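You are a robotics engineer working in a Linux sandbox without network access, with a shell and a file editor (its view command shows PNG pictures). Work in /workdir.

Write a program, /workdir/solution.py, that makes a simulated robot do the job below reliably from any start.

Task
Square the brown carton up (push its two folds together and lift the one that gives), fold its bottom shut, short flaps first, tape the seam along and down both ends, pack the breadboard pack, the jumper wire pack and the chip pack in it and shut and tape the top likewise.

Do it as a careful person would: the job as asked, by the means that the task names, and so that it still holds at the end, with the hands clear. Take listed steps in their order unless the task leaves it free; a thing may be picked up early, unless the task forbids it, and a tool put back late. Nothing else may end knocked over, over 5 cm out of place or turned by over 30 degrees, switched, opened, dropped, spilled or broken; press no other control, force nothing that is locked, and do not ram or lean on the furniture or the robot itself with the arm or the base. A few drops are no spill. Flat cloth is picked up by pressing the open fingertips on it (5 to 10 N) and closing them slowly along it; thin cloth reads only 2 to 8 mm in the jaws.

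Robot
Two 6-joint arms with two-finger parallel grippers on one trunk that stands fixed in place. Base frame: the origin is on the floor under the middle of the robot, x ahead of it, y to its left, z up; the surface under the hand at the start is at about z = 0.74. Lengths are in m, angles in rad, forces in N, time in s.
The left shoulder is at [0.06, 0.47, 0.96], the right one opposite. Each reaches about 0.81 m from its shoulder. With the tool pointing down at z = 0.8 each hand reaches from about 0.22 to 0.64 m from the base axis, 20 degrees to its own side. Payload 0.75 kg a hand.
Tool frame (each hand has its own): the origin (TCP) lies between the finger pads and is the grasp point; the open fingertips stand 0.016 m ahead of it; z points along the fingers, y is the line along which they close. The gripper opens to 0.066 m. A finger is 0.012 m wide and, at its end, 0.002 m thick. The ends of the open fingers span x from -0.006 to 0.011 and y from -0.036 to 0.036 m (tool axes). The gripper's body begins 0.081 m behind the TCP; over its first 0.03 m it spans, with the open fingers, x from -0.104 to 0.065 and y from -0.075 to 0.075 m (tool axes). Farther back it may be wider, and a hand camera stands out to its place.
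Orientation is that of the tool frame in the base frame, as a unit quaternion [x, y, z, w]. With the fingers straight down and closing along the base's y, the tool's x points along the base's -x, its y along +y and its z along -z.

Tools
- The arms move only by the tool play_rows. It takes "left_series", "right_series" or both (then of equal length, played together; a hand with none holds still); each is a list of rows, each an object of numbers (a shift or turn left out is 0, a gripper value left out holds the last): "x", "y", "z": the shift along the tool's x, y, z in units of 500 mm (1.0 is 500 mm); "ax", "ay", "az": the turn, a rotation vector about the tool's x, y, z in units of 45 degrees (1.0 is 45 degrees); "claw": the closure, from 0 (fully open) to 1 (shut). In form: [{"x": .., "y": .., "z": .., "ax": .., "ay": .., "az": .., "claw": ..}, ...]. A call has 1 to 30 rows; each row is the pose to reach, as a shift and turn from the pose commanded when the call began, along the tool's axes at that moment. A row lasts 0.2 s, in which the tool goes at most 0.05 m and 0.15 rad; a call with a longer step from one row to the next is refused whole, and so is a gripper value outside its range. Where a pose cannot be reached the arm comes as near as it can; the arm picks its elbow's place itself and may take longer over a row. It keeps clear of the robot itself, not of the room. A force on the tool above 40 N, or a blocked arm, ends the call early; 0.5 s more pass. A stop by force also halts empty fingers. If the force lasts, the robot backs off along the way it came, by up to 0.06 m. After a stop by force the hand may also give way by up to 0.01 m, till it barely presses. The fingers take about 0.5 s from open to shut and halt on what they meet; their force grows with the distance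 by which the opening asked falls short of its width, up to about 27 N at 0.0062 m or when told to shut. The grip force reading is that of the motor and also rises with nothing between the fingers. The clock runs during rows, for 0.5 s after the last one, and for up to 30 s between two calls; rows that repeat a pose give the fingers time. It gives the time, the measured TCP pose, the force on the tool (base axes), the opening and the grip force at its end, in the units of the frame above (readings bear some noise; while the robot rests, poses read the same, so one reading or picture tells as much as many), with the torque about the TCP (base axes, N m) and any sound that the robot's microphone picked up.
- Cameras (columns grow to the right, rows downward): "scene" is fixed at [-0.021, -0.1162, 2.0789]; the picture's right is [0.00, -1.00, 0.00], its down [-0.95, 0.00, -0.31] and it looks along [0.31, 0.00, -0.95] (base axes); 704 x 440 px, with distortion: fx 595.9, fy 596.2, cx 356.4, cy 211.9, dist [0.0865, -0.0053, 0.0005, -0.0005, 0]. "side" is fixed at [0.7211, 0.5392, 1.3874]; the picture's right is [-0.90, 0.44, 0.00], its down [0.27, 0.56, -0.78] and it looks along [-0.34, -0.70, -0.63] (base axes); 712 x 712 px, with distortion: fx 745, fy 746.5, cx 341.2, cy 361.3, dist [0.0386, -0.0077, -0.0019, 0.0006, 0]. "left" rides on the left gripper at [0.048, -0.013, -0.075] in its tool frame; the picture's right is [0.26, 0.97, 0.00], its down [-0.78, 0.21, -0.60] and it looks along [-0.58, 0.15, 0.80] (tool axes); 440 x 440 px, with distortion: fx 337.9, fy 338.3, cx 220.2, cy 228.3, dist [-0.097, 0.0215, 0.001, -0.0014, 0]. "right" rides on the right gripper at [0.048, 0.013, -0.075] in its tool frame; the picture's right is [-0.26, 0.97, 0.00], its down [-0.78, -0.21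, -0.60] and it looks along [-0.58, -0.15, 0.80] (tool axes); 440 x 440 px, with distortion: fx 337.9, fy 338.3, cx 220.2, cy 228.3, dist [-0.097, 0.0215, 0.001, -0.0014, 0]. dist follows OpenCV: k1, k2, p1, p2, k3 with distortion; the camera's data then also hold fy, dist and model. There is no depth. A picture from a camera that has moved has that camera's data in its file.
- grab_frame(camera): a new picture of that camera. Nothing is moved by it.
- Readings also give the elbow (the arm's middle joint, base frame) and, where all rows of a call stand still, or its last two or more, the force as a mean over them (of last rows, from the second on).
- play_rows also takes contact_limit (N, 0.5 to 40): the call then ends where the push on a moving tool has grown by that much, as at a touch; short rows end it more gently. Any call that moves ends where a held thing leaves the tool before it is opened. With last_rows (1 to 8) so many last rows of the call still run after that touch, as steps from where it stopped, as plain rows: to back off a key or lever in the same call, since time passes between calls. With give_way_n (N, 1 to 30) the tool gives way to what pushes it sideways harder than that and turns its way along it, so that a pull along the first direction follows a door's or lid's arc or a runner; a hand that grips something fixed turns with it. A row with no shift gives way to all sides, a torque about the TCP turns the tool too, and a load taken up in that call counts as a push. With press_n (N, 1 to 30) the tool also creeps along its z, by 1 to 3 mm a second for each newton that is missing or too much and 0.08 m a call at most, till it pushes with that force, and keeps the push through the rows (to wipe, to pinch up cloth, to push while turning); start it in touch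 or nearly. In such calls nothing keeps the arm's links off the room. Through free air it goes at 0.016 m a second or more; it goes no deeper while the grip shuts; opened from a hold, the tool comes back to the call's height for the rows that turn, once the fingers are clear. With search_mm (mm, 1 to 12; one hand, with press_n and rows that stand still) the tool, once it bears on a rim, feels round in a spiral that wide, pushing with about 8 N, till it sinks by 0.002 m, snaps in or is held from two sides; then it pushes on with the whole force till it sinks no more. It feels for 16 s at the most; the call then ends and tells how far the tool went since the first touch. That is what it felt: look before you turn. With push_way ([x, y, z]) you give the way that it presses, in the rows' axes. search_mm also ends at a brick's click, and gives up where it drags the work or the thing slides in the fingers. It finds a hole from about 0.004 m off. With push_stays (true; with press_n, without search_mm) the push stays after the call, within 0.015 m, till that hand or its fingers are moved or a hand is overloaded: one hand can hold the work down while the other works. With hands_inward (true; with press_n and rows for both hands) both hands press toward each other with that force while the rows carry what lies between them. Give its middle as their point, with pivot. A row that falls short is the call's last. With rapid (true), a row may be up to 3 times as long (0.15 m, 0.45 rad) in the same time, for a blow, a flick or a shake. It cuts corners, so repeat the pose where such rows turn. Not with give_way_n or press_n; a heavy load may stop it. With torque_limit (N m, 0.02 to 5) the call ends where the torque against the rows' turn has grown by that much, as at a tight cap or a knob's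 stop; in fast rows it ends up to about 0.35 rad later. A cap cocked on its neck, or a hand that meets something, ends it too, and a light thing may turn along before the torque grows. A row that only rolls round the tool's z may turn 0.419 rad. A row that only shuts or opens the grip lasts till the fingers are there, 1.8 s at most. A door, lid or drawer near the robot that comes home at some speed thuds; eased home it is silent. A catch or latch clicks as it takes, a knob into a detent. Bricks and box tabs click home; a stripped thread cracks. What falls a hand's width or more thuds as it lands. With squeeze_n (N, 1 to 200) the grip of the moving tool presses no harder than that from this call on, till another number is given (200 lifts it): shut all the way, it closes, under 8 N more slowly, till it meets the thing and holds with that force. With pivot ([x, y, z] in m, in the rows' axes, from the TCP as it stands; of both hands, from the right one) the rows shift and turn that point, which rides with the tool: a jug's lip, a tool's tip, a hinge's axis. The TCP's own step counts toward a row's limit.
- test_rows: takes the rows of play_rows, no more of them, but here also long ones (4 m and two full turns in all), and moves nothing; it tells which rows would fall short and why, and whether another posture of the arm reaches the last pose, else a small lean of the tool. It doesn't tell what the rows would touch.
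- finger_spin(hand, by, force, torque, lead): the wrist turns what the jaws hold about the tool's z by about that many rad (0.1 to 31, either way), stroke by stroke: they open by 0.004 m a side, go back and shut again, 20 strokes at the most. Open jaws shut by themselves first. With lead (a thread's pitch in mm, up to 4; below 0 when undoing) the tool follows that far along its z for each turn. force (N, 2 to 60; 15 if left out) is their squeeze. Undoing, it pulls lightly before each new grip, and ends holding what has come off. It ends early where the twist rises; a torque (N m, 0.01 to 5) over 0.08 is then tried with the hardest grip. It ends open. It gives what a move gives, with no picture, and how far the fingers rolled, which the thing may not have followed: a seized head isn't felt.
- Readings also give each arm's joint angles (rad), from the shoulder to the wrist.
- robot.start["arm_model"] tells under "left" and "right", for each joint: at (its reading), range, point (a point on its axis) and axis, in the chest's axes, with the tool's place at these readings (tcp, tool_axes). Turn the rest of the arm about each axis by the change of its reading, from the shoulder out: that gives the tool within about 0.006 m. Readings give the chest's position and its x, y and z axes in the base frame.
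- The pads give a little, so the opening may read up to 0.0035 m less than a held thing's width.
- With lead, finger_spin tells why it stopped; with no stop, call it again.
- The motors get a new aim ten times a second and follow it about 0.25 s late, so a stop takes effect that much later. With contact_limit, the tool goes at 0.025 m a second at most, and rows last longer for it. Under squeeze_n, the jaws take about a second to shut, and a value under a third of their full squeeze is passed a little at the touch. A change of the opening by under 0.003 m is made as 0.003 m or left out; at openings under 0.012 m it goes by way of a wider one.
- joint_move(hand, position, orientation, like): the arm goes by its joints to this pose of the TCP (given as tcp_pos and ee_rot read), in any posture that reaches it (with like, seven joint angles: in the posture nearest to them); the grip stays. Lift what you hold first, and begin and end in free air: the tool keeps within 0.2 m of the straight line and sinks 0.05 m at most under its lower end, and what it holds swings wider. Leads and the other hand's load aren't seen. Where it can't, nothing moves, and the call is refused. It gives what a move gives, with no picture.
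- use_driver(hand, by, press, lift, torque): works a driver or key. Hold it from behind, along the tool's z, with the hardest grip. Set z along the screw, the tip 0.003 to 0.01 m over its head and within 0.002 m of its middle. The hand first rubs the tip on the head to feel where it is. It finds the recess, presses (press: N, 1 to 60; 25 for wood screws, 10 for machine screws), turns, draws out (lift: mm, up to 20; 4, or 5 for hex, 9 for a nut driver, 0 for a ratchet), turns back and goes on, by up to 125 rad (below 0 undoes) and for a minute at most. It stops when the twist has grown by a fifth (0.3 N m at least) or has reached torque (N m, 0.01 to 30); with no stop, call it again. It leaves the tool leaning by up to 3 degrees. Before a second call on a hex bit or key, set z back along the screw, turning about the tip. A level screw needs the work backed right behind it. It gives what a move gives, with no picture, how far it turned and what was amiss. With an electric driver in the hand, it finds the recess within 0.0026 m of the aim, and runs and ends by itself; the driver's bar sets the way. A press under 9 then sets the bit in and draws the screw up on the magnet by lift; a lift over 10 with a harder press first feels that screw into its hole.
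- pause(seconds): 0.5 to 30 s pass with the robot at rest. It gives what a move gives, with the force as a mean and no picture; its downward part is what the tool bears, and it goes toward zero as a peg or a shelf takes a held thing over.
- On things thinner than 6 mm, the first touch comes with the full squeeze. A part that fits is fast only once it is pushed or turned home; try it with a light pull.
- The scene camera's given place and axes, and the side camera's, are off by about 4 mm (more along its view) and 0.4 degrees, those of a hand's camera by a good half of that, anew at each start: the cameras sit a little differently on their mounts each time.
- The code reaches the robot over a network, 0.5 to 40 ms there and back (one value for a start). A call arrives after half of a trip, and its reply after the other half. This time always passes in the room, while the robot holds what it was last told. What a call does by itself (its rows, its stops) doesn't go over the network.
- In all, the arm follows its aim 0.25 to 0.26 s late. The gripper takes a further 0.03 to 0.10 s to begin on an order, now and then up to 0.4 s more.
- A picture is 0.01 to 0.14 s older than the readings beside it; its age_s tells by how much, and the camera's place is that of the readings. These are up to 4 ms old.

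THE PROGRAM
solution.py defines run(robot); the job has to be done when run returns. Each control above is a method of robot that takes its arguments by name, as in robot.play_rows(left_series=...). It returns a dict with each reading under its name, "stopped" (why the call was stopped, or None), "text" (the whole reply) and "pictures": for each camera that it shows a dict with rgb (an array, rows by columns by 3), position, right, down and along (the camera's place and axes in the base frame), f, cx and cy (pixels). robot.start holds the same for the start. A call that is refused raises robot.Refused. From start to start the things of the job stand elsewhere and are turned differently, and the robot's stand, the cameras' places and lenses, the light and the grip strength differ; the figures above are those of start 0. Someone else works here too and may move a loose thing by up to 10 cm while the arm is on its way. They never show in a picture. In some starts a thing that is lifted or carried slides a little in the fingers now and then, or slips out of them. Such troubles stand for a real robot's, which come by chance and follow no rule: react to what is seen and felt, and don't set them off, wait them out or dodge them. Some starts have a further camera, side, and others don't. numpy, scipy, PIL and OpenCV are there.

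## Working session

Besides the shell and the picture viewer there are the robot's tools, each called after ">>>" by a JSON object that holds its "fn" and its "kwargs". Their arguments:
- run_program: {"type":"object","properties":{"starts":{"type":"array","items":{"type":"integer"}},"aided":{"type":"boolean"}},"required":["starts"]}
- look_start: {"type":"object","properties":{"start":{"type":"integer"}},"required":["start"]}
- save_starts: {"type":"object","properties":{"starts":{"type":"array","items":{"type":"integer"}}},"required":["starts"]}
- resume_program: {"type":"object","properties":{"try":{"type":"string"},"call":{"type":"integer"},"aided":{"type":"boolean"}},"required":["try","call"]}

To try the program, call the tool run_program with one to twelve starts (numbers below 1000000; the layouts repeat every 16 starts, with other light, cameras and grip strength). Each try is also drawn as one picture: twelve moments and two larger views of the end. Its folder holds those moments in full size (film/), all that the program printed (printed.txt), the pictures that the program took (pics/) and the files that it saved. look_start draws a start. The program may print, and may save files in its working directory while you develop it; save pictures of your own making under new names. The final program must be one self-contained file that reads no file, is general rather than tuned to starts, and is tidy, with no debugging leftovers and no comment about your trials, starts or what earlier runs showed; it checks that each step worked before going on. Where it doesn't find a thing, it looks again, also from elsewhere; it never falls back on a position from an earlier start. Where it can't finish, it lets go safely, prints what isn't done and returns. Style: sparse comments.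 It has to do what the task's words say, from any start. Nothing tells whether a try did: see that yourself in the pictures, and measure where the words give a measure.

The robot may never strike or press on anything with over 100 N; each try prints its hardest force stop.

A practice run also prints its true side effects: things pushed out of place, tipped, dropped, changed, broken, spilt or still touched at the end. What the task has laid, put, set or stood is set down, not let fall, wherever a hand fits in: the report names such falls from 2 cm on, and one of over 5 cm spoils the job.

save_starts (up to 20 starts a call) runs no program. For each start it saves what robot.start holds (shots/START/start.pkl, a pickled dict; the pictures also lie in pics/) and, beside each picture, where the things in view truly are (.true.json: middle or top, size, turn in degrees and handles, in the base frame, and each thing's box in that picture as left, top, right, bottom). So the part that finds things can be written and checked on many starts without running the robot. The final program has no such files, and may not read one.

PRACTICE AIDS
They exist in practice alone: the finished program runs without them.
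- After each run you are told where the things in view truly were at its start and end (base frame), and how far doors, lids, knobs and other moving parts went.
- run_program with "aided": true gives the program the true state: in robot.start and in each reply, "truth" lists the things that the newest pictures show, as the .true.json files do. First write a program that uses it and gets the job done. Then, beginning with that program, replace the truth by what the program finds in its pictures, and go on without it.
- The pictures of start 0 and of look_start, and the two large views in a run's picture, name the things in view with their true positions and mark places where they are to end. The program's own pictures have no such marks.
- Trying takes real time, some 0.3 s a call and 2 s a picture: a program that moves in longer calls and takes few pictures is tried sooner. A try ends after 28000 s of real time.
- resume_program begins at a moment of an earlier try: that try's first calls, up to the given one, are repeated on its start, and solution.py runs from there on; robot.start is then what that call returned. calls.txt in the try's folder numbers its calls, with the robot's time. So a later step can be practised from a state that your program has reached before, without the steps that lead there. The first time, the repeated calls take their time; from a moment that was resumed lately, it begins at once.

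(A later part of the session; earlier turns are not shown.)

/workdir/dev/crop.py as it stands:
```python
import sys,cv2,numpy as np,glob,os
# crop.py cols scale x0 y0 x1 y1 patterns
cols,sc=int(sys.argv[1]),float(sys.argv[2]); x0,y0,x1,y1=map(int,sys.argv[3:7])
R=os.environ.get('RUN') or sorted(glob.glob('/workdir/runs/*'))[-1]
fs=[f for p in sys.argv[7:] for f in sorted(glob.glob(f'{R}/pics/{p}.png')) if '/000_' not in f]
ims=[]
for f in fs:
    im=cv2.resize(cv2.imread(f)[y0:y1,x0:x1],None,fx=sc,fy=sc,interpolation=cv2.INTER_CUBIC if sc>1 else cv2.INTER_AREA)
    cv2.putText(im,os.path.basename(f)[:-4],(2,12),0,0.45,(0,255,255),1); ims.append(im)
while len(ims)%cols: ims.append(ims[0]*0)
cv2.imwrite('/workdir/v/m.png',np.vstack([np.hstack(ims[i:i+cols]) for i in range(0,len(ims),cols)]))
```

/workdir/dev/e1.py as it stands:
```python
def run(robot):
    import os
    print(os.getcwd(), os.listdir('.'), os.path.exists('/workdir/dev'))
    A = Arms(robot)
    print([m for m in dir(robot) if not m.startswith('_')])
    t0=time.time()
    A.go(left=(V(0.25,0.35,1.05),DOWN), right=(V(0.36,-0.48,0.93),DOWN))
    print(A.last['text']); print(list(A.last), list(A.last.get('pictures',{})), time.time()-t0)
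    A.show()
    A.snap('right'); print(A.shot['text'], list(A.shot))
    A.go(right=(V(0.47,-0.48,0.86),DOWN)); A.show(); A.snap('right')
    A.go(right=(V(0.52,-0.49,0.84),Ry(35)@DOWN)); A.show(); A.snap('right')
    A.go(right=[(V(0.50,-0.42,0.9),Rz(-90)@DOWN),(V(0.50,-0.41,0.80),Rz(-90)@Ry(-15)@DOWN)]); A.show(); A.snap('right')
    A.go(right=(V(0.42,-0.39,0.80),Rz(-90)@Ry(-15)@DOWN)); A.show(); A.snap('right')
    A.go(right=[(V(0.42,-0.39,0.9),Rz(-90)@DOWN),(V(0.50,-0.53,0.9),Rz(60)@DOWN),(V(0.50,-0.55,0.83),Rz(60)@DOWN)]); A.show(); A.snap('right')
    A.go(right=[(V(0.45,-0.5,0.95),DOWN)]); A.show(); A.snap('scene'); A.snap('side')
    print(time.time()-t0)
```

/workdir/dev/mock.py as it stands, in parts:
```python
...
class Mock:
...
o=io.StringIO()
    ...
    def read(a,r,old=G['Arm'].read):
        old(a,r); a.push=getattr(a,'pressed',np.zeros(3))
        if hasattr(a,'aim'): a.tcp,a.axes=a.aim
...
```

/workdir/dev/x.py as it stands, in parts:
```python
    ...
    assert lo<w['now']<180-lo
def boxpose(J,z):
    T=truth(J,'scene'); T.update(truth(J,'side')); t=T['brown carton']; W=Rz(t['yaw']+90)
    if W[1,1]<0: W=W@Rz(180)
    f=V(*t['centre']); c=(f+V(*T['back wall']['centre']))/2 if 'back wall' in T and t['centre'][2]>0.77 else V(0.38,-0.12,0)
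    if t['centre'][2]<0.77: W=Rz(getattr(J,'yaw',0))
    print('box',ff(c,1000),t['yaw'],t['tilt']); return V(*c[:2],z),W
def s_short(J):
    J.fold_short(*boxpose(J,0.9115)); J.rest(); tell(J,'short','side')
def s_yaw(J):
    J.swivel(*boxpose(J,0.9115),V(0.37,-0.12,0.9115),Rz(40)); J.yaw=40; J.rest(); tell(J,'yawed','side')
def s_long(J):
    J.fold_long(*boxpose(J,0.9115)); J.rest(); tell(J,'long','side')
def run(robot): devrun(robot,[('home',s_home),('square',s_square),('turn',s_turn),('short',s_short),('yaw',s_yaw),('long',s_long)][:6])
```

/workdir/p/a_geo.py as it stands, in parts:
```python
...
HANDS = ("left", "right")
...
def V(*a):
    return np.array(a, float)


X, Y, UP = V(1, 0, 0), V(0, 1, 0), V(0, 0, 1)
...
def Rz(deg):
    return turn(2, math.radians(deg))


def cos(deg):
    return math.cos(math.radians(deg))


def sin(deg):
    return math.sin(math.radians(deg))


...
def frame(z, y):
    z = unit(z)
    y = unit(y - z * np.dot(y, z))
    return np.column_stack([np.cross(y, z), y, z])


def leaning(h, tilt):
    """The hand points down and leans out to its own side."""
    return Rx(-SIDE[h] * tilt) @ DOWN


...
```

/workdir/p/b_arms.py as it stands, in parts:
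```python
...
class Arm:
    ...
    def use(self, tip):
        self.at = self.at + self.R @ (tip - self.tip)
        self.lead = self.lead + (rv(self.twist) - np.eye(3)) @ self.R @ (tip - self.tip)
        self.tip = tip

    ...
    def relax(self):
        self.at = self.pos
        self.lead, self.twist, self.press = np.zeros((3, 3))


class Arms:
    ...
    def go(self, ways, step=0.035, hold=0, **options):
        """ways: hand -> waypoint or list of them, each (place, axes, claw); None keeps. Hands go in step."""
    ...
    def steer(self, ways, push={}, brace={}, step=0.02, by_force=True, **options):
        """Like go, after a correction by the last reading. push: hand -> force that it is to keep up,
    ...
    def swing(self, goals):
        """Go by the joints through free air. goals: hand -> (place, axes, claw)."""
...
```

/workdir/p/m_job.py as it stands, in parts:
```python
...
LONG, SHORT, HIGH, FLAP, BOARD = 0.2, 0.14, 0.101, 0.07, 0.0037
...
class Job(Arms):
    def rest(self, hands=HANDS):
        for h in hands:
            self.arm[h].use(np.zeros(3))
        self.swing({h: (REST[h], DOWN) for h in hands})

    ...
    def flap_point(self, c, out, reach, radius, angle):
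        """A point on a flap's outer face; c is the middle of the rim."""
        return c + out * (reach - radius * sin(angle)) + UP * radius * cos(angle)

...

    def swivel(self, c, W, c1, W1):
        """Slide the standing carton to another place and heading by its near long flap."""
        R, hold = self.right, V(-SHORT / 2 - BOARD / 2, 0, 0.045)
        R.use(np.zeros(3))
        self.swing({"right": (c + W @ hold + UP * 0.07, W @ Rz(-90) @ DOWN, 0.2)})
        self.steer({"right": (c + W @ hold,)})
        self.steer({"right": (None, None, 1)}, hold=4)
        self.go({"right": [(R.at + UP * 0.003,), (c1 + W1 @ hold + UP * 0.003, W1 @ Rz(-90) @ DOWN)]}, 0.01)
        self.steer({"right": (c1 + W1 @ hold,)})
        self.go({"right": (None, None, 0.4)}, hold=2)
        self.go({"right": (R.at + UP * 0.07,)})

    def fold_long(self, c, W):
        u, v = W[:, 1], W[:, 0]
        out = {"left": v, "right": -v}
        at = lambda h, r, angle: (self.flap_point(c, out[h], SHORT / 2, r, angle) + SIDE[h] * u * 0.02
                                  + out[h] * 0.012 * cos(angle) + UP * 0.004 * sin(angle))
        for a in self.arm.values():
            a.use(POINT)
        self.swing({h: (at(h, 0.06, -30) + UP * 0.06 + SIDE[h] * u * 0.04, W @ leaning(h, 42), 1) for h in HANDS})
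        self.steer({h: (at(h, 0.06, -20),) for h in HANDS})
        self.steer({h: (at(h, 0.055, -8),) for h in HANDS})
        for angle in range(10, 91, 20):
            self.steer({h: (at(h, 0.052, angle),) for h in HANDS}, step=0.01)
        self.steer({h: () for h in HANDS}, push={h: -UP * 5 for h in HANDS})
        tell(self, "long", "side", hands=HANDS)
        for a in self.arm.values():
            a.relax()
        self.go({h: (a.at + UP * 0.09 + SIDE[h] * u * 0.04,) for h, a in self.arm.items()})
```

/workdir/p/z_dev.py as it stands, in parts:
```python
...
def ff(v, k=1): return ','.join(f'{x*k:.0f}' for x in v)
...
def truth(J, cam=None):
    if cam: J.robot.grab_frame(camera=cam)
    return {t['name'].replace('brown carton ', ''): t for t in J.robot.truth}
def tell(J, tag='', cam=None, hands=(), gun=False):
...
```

```bash
cd /workdir
python3 - <<'EOF'
s=open('p/m_job.py').read()
i=s.index('    def fold_long(self')
s=s[:i]+'''    def fold_long(self, c, W):
        """The left hand keeps the short flaps down for the near long flap, then folds the far one and holds both."""
        L, R = self.left, self.right
        u, v = W[:, 1], W[:, 0]
        near = lambda r, angle: self.flap_point(c, -v, SHORT / 2, r, angle) - u * 0.055 + BOARD * (UP * sin(angle) - v * cos(angle))
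        far = lambda r, angle: self.flap_point(c, v, SHORT / 2, r, angle) + u * 0.02 + BOARD * (UP * sin(angle) + v * cos(angle))
        L.use(V(0, 0.0345, 0.015))
        R.use(V(0, 0, 0.015))
        spot = c - u * 0.047 + v * 0.005
        self.swing({"left": (spot + UP * 0.14, W @ leaning("left", 25) @ Rz(180), 0),
                    "right": (near(0.065, -30) + UP * 0.03 - v * 0.03, W @ Rz(-90) @ leaning("right", 35), 1)})
        self.steer({"left": (spot + UP * 0.05,), "right": (near(0.065, -20),)})
        self.steer({"left": (spot + UP * 0.03,), "right": (near(0.064, -10),)})
        self.steer({"left": (spot - UP * 0.006,)}, step=0.008)
        tell(self, "held", "side", hands=HANDS)
        for r, angle in ((0.061, 5), (0.056, 20), (0.051, 33), (0.048, 44)):
            self.steer({"right": (near(r, angle),)}, brace={"right": (v - UP) * angle / 12}, step=0.006)
            tell(self, angle, hands=HANDS)
        self.go({"left": (L.at + UP * 0.1 + u * 0.03,)}, 0.015)
        tell(self, "out", "side", hands=HANDS)
        self.go({"right": [(near(0.046, angle),) for angle in (55, 70)]}, 0.008)
        self.steer({"right": (near(0.045, 90),)}, {"right": -UP * 12}, step=0.008, by_force=False)
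        L.use(V(0, -0.0335, 0.015))
        self.swing({"left": (far(0.05, -25) + UP * 0.07, W @ leaning("left", 38) @ Rz(90), 0)})
        self.steer({"left": (far(0.056, -20),)})
        tell(self, "far", "side", hands=HANDS)
        for r, angle in ((0.055, 0), (0.049, 25), (0.043, 50), (0.039, 72)):
            self.steer({"left": (far(r, angle),)}, brace={"left": -(v * cos(angle) + UP) * min(angle, 50) / 8}, step=0.008)
        self.steer({"left": (far(0.037, 90),)}, {"left": -UP * 20}, step=0.008, by_force=False)
        tell(self, "long", "side", hands=HANDS)
        R.relax()
        self.go({"right": (R.at + UP * 0.08 - v * 0.04,)})

'''
open('p/m_job.py','w').write(s)
s=open('dev/x.py').read()
i=s.index('def boxpose'); j=s.index('def s_short')
s=s[:i]+'''def boxpose(J,z):
    T=truth(J,'scene'); T.update(truth(J,'side')); t=T['brown carton']; W=Rz(t['yaw']+90)
    if W[1,1]<0: W=W@Rz(180)
    f=V(*t['centre']); o=[T[k] for k in ('inside top','back wall','left wall','right wall') if k in T]
    c=f+W[:,0]*0.072*np.sign((V(*o[0]['centre'])-f)@W[:,0])
    if t['centre'][2]<0.77: c,W=getattr(J,'box',(V(0.38,-0.12,0),Rz(0)))
    print('box',ff(c,1000),t['yaw'],t['tilt']); return V(*c[:2],z),W
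'''+s[j:]
s=s.replace("J.swivel(*boxpose(J,0.9115),V(0.37,-0.12,0.9115),Rz(40)); J.yaw=40;","J.box=V(0.36,-0.09,0.913),Rz(38); J.swivel(*boxpose(J,0.913),*J.box);")
s=s.replace("J.fold_long(*boxpose(J,0.9115)); J.rest();","J.box=boxpose(J,0.913); J.fold_long(*J.box); J.rest(['right']);")
open('dev/x.py','w').write(s)
EOF
./mk dev/x.py 37 end yaw; python3 dev/mock.py 6; python3 - <<'EOF'
import glob
exec(''.join(open(f).read() for f in sorted(glob.glob('/workdir/p/a*.py'))))
for n,R,tip in (('hold',leaning('left',25)@Rz(180),V(0,1,0)),('far',leaning('left',38)@Rz(90),V(0,-1,0)),('near',Rz(-90)@leaning('right',35),V(0,1,0))): print(n,'z',R[:,2].round(2),'stalk',R[:,0].round(2),'tip',(R@tip).round(2))
EOF
```

```text
resume 037_start6 100
box 360,-90,913 -91.0 0
<yawed@111> lw=2 | 311,-117,742 y-91 t0 
box 360,-90,913 -91.0 0

                   ~^^^
  File "/workdir/solution.py", line 618, in s_long
    J.box=boxpose(J,0.913); J.fold_long(*J.box); J.rest(['right']); tell(J,'long','side')
                            ~~~~~~~~~~~^^^^^^^^
  File "/workdir/solution.py", line 517, in fold_long
    self.swing({"left": (spot + UP * 0.14, W @ leaning("left", 25) @ Rz(180), 0),
    ~~~~~~~~~~^^^^^^^^^^^^^^^^^^^^^^^^^^^^^^^^^^^^^^^^^^^^^^^^^^^^^^^^^^^^^^^^^^^
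                "right": (near(0.065, -30) + UP * 0.03 - v * 0.03, W @ Rz(-90) @ leaning("right", 35), 1)})
                ^^^^^^^^^^^^^^^^^^^^^^^^^^^^^^^^^^^^^^^^^^^^^^^^^^^^^^^^^^^^^^^^^^^^^^^^^^^^^^^^^^^^^^^^^^^
  File "/workdir/solution.py", line 323, in swing
    raise Trouble(f"the {h} arm cannot reach {np.round(a.at, 3)}")
Trouble: the left arm cannot reach [ 0.393 -0.124  1.053]

hold z [ 0.   -0.42 -0.91] stalk [ 1.  0. -0.] tip [ 0.   -0.91  0.42]
far z [ 0.   -0.62 -0.79] stalk [-0.    0.79 -0.62] tip [-1. -0.  0.]
near z [ 0.57  0.   -0.82] stalk [-0.  1.  0.] tip [0.82 0.   0.57]
```

```bash
cd /workdir; python3 - <<'EOF'
s=open('p/m_job.py').read()
s=s.replace('(spot + UP * 0.14, W @ leaning("left", 25) @ Rz(180), 0)','(spot + UP * 0.13 + u * 0.12, W @ leaning("left", 25) @ Rz(180), 0)')
s=s.replace('''{"left": (spot + UP * 0.05,), "right"''','''{"left": [(spot + UP * 0.075 + u * 0.05,), (spot + UP * 0.06,)], "right"''')
s=s.replace("L.use(V(0, -0.0335, 0.015))","L.use(V(0, 0.0335, 0.015))")
s=s.replace('''self.go({"left": (L.at + UP * 0.1 + u * 0.03,)}, 0.015)''','''self.go({"left": [(L.at + UP * 0.06 + u * 0.01,), (L.at + UP * 0.13 + u * 0.1,)]}, 0.015)''')
s=s.replace("(far(0.05, -25) + UP * 0.07, W","(far(0.05, -25) + UP * 0.07 + u * 0.05, W")
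open('p/m_job.py','w').write(s)
EOF
./mk dev/x.py 37 end yaw; python3 dev/mock.py 6
```

```text
resume 037_start6 100
mock ok, t=43
```

>>> {"fn": "resume_program", "kwargs": {"try": "037_start6", "call": 100, "aided": true}}

```text
start 6: the program ran to its end; ended at 163 s after 38 calls; force stops 1, the hardest at 48 N; side effects: none; picture: runs/039_start6/film.png
truly, at the start (base frame, m): brown carton middle [0.311, -0.117, 0.742], turned -91.0 degrees; breadboard pack middle [0.513, 0.094, 0.75], turned -108.0 degrees; brown carton inside top [0.267, -0.116, 0.813], turned -91.0 degrees; jumper wire pack middle [0.334, 0.111, 0.753], turned 100.0 degrees; chip pack middle [0.224, 0.051, 0.752], turned 103.0 degrees; brown carton back wall middle [0.308, -0.257, 0.751], turned to 178.0 degrees (shut 90.0, open 0.0); brown carton back top flap middle [0.395, -0.259, 0.751], turned to 0.0 degrees (shut 90.0, open 0.0); brown carton back bottom flap middle [0.222, -0.255, 0.751], turned to 0.0 degrees (shut 90.0, open 0.0); brown carton front top flap middle [0.398, -0.119, 0.742], turned to 0.0 degrees (shut 90.0, open 0.0); brown carton left wall middle [0.312, -0.087, 0.748], turned to 2.0 degrees (shut 90.0, open 0.0); brown carton left top flap middle [0.394, -0.089, 0.748], turned to 0.0 degrees (shut 90.0, open 0.0); brown carton front bottom flap middle [0.225, -0.115, 0.742], turned to 0.0 degrees (shut 90.0, open 0.0); brown carton left bottom flap middle [0.23, -0.085, 0.748], turned to 0.0 degrees (shut 90.0, open 0.0); red tape gun middle [0.502, -0.425, 0.769], turned 23.0 degrees; red meter lead middle [0.57, 0.408, 0.806]; black meter lead middle [0.577, 0.406, 0.806]
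truly, at the end (base frame, m): brown carton middle [0.289, -0.12, 0.861], turned -51.0 degrees; breadboard pack middle [0.513, 0.094, 0.75], turned -108.0 degrees; brown carton inside top [0.344, -0.074, 0.906], turned -51.0 degrees; jumper wire pack middle [0.334, 0.111, 0.753], turned 100.0 degrees; chip pack middle [0.224, 0.051, 0.752], turned 103.0 degrees; brown carton back bottom flap middle [0.403, -0.034, 0.948], turned to 0.7 degrees (shut 90.0, open 0.0); brown carton back wall middle [0.403, -0.033, 0.861], turned to 92.6 degrees (shut 90.0, open 0.0); brown carton right bottom flap middle [0.391, -0.128, 0.921], turned to 69.3 degrees (shut 90.0, open 0.0); brown carton left bottom flap middle [0.302, -0.025, 0.918], turned to 74.9 degrees (shut 90.0, open 0.0); brown carton front bottom flap middle [0.289, -0.119, 0.948], turned to 1.0 degrees (shut 90.0, open 0.0); brown carton left wall middle [0.282, 0.002, 0.861], turned to 87.4 degrees (shut 90.0, open 0.0); brown carton right wall middle [0.411, -0.155, 0.861], turned to 87.4 degrees (shut 90.0, open 0.0); brown carton back top flap middle [0.404, -0.033, 0.775], turned to -0.2 degrees (shut 90.0, open 0.0); brown carton left top flap middle [0.282, 0.002, 0.779], turned to 0.0 degrees (shut 90.0, open 0.0); brown carton right top flap middle [0.411, -0.155, 0.779], turned to -0.0 degrees (shut 90.0, open 0.0); brown carton front top flap middle [0.289, -0.119, 0.775], turned to 1.4 degrees (shut 90.0, open 0.0)
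truly, parts that move: brown carton back wall turns from 90 (shut) to 0 (open) degrees: 178 at the start, 90 to 178 on the way, 92.6 at the end; brown carton back top flap turns from 90 (shut) to 0 (open) degrees: 0 at the start, -2.2 to 3.9 on the way, -0.2 at the end; brown carton back bottom flap turns from 90 (shut) to 0 (open) degrees: 0 at the start, -1.5 to 8.7 on the way, 0.7 at the end; brown carton front top flap turns from 90 (shut) to 0 (open) degrees: 0 at the start, -0.2 to 4.4 on the way, 1.4 at the end; brown carton left wall turns from 90 (shut) to 0 (open) degrees: 2 at the start, 2 to 90 on the way, 87.4 at the end; brown carton left top flap turns from 90 (shut) to 0 (open) degrees: 0 at the start, 0 to 0 on the way, 0 at the end; brown carton front bottom flap turns from 90 (shut) to 0 (open) degrees: 0 at the start, -1.5 to 6.6 on the way, 1 at the end; brown carton left bottom flap turns from 90 (shut) to 0 (open) degrees: 0 at the start, 0 to 96.6 on the way, 74.9 at the end
box 358,-107,861 -89.0 90
<yawed@111> lbf=71 lw=87 rbf=69 | 303,-136,861 y-55 t90 
box 362,-95,861 -55.0 90
<held@118> lbf=96 lw=87 rbf=82 | 301,-132,861 y-55 t90 | L 395,-132,926 e 2,-1,19 P -1,2,-10 | R 324,-188,976 e -1,0,0 P 1,2,1 
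<5@119> fbf=3 lbf=96 lw=87 rbf=82 | 303,-131,862 y-55 t90 | L 397,-131,926 e 4,-0,19 P -2,2,-10 | R 336,-179,973 e -1,-0,-2 P 2,4,0 
<20@120> btf=4 fbf=7 lbf=97 lw=87 rbf=84 | 312,-129,865 y-53 t91 | L 404,-126,925 e 11,4,18 P -4,2,-5 | R 349,-172,965 e 0,-1,-2 P 4,5,-1 
<33@121> fbf=4 lbf=95 lw=87 rbf=84 | 323,-127,861 y-47 t90 | L 404,-126,923 e 11,4,16 P -2,1,-4 | R 357,-167,957 e 1,-1,-1 P 3,3,-1 
<44@122> fbf=3 lbf=94 lw=87 rbf=84 | 327,-124,861 y-45 t90 | L 403,-126,923 e 10,4,16 P -2,-0,-2 | R 362,-164,949 e 1,-1,-1 P 3,4,0 
<out@124> lbf=79 lw=87 rbf=69 | 324,-121,861 y-41 t90 | L 335,-50,1037 e -0,-1,0 P -2,4,-1 | R 363,-163,949 e 2,-0,-1 P 0,1,0 
<far@129> lbf=72 lw=87 rbf=69 | 331,-118,861 y-40 t90 | L 427,-24,967 e 1,1,3 P 2,-3,-0 | R 367,-161,899 e -6,-7,-17 P 0,0,-1 
STOP@134 stopped in row 2 (left hand): the force on the tool passed its limit a
<long@135> lbf=72 lw=88 rbf=69 | 326,-125,861 y-39 t90 | L 421,-30,924 e 0,0,0 P 1,-2,1 | R 366,-165,897 e -7,-10,-20 P -1,-1,-1 
<long@138> lbf=75 lw=87 rbf=69 | 289,-120,861 y-51 t90
```

```bash
cd /workdir; ls runs/039*/pics/*side.png | tail -6; python3 dev/crop.py 3 0.8 180 30 712 530 '1[3-9]?_side'
```

```text
runs/039_start6/pics/136_side.png
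runs/039_start6/pics/142_side.png
runs/039_start6/pics/149_side.png
runs/039_start6/pics/154_side.png
runs/039_start6/pics/161_side.png
runs/039_start6/pics/165_side.png
```

View /workdir/v/m.png

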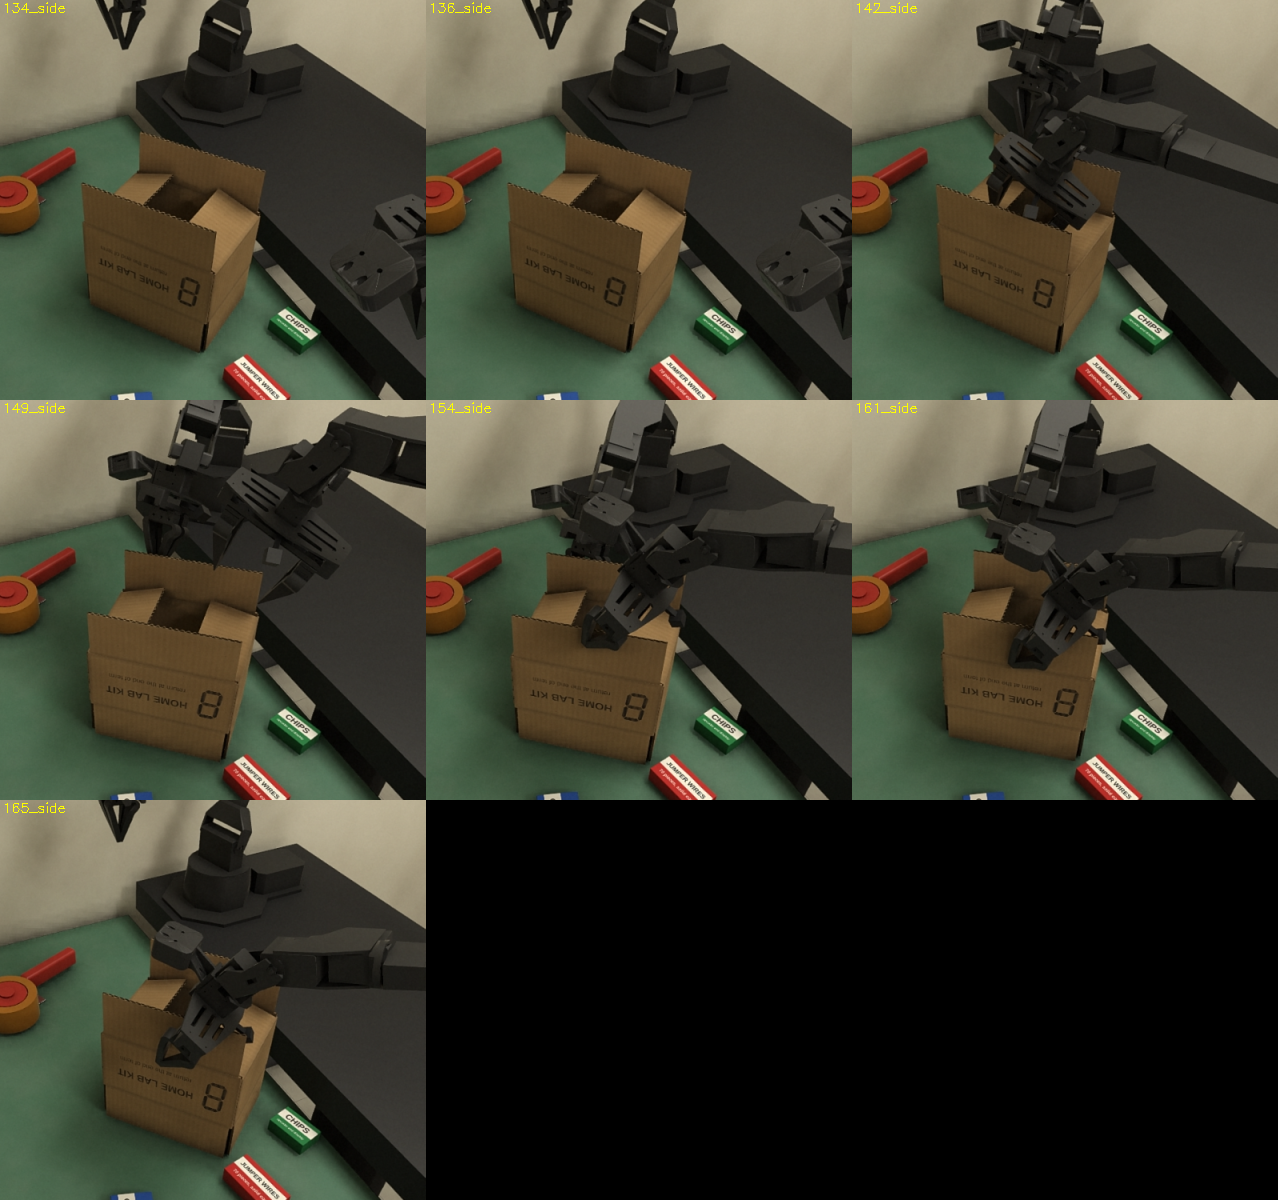

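```bash
cd /workdir
python3 - <<'EOF'
s=open('p/m_job.py').read()
i=s.index('    def swivel(self')
s=s[:i]+'''    def flap_grip(self, c, W, angle, back=0.0, out=0.0):
        """The right hand's pose at the right end of the far long flap."""
        u, v = W[:, 1], W[:, 0]
        along, normal = UP * cos(angle) - v * sin(angle), v * cos(angle) + UP * sin(angle)
        R = frame(u * sin(60) - along * cos(60), normal)
        return c + v * (SHORT + BOARD) / 2 - u * 0.077 + along * 0.05 + normal * out - R[:, 2] * back, R

    def fold_long(self, c0, W0, c, W):
        """The right hand takes the far long flap, moves the carton to c, W and folds that flap while the
        left keeps the short flaps down. Then the left folds the near one and is left holding both."""
        L, R = self.left, self.right
        u, v = W[:, 1], W[:, 0]
        near = lambda r, angle: self.flap_point(c, -v, SHORT / 2, r, angle) + u * 0.03 + BOARD * (UP * sin(angle) - v * cos(angle))
        R.use(np.zeros(3))
        self.swing({"right": (*self.flap_grip(c0, W0, 0, 0.07), 0)})
        self.steer({"right": self.flap_grip(c0, W0, 0)})
        self.steer({"right": (None, None, 1)}, hold=4)
        self.go({"right": self.flap_grip(c + UP * 0.002, W, 0)}, 0.01)
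        L.use(V(0, -0.0345, 0.015))
        spot = c - u * 0.047
        self.swing({"left": (spot + UP * 0.13 + u * 0.12, W @ leaning("left", 25), 0)})
        self.steer({"left": [(spot + UP * 0.075 + u * 0.05,), (spot + UP * 0.06 + v * 0.015,)], "right": self.flap_grip(c, W, 0)})
        tell(self, "over", "side", hands=HANDS)
        self.steer({"left": [(spot - UP * 0.004 + v * 0.015,), (spot - UP * 0.006 - v * 0.004,)]}, step=0.008)
        tell(self, "held", "side", hands=HANDS)
        for angle in (20, 40):
            self.steer({"right": self.flap_grip(c, W, angle)}, step=0.012)
            tell(self, angle, hands=HANDS)
        self.go({"left": [(L.at + UP * 0.06 + u * 0.01,), (L.at + UP * 0.13 + u * 0.1,)]}, 0.015)
        tell(self, "out", "side", hands=HANDS)
        self.steer({"right": [self.flap_grip(c, W, angle) for angle in (54, 68)]}, step=0.012)
        L.use(V(0, -0.0335, 0.015))
        self.swing({"left": (near(0.05, -25) + UP * 0.07 + u * 0.05, W @ leaning("left", 38) @ Rz(90), 0)})
        self.steer({"left": (near(0.056, -20),)})
        tell(self, "near", "side", hands=HANDS)
        for r, angle in ((0.055, 0), (0.049, 25), (0.043, 50), (0.039, 72)):
            self.steer({"left": (near(r, angle),)}, brace={"left": (v * cos(angle) - UP) * min(angle, 50) / 8}, step=0.008)
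            tell(self, angle, hands=HANDS)
        self.go({"right": (*self.flap_grip(c, W, 68, 0, 0.006), 0.7)}, hold=3)
        self.go({"right": self.flap_grip(c, W, 68, 0.08, 0.006)}, 0.015)
        self.steer({"left": (near(0.037, 90),)}, {"left": -UP * 22}, step=0.008, by_force=False)
        tell(self, "long", "side", hands=HANDS)

'''
open('p/m_job.py','w').write(s)
s=open('dev/x.py').read()
i=s.index('def s_yaw'); j=s.index('def run(')
s=s[:i]+'''def s_long(J):
    b=boxpose(J,0.913) if J.robot.n>1 and 'mock' not in os.getcwd() else (V(0.358,-0.107,0.913),Rz(0))
    J.box=V(0.36,-0.09,0.913),Rz(38); J.fold_long(*b,*J.box); J.rest(['right']); tell(J,'long','side')
'''+s[j:].replace("('yaw',s_yaw),","")
open('dev/x.py','w').write('import os\n'+s)
EOF
./mk dev/x.py 37 end long; python3 dev/mock.py 6
```

```text
resume 037_start6 100
mock ok, t=41
```

```bash
cd /workdir; ls; wc -l p/*.py dev/*.py
```

```text
dev
mk
mm
p
pics
runs
shots
solution.py
start0
v
  126 p/a_geo.py
  214 p/b_arms.py
  198 p/m_job.py
   47 p/z_dev.py
  128 dev/base.py
   17 dev/cal.py
   11 dev/crop.py
   17 dev/e1.py
   27 dev/e2.py
   24 dev/e3.py
   18 dev/e4.py
   28 dev/fit.py
   20 dev/g1.py
   35 dev/gun.py
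   49 dev/kin.py
   23 dev/layouts.py
   17 dev/lg.py
   67 dev/mock.py
   16 dev/mont.py
   46 dev/s1.py
   22 dev/s2.py
   55 dev/sq.py
    5 dev/tail.py
   34 dev/util.py
   31 dev/x.py
 1275 total
```

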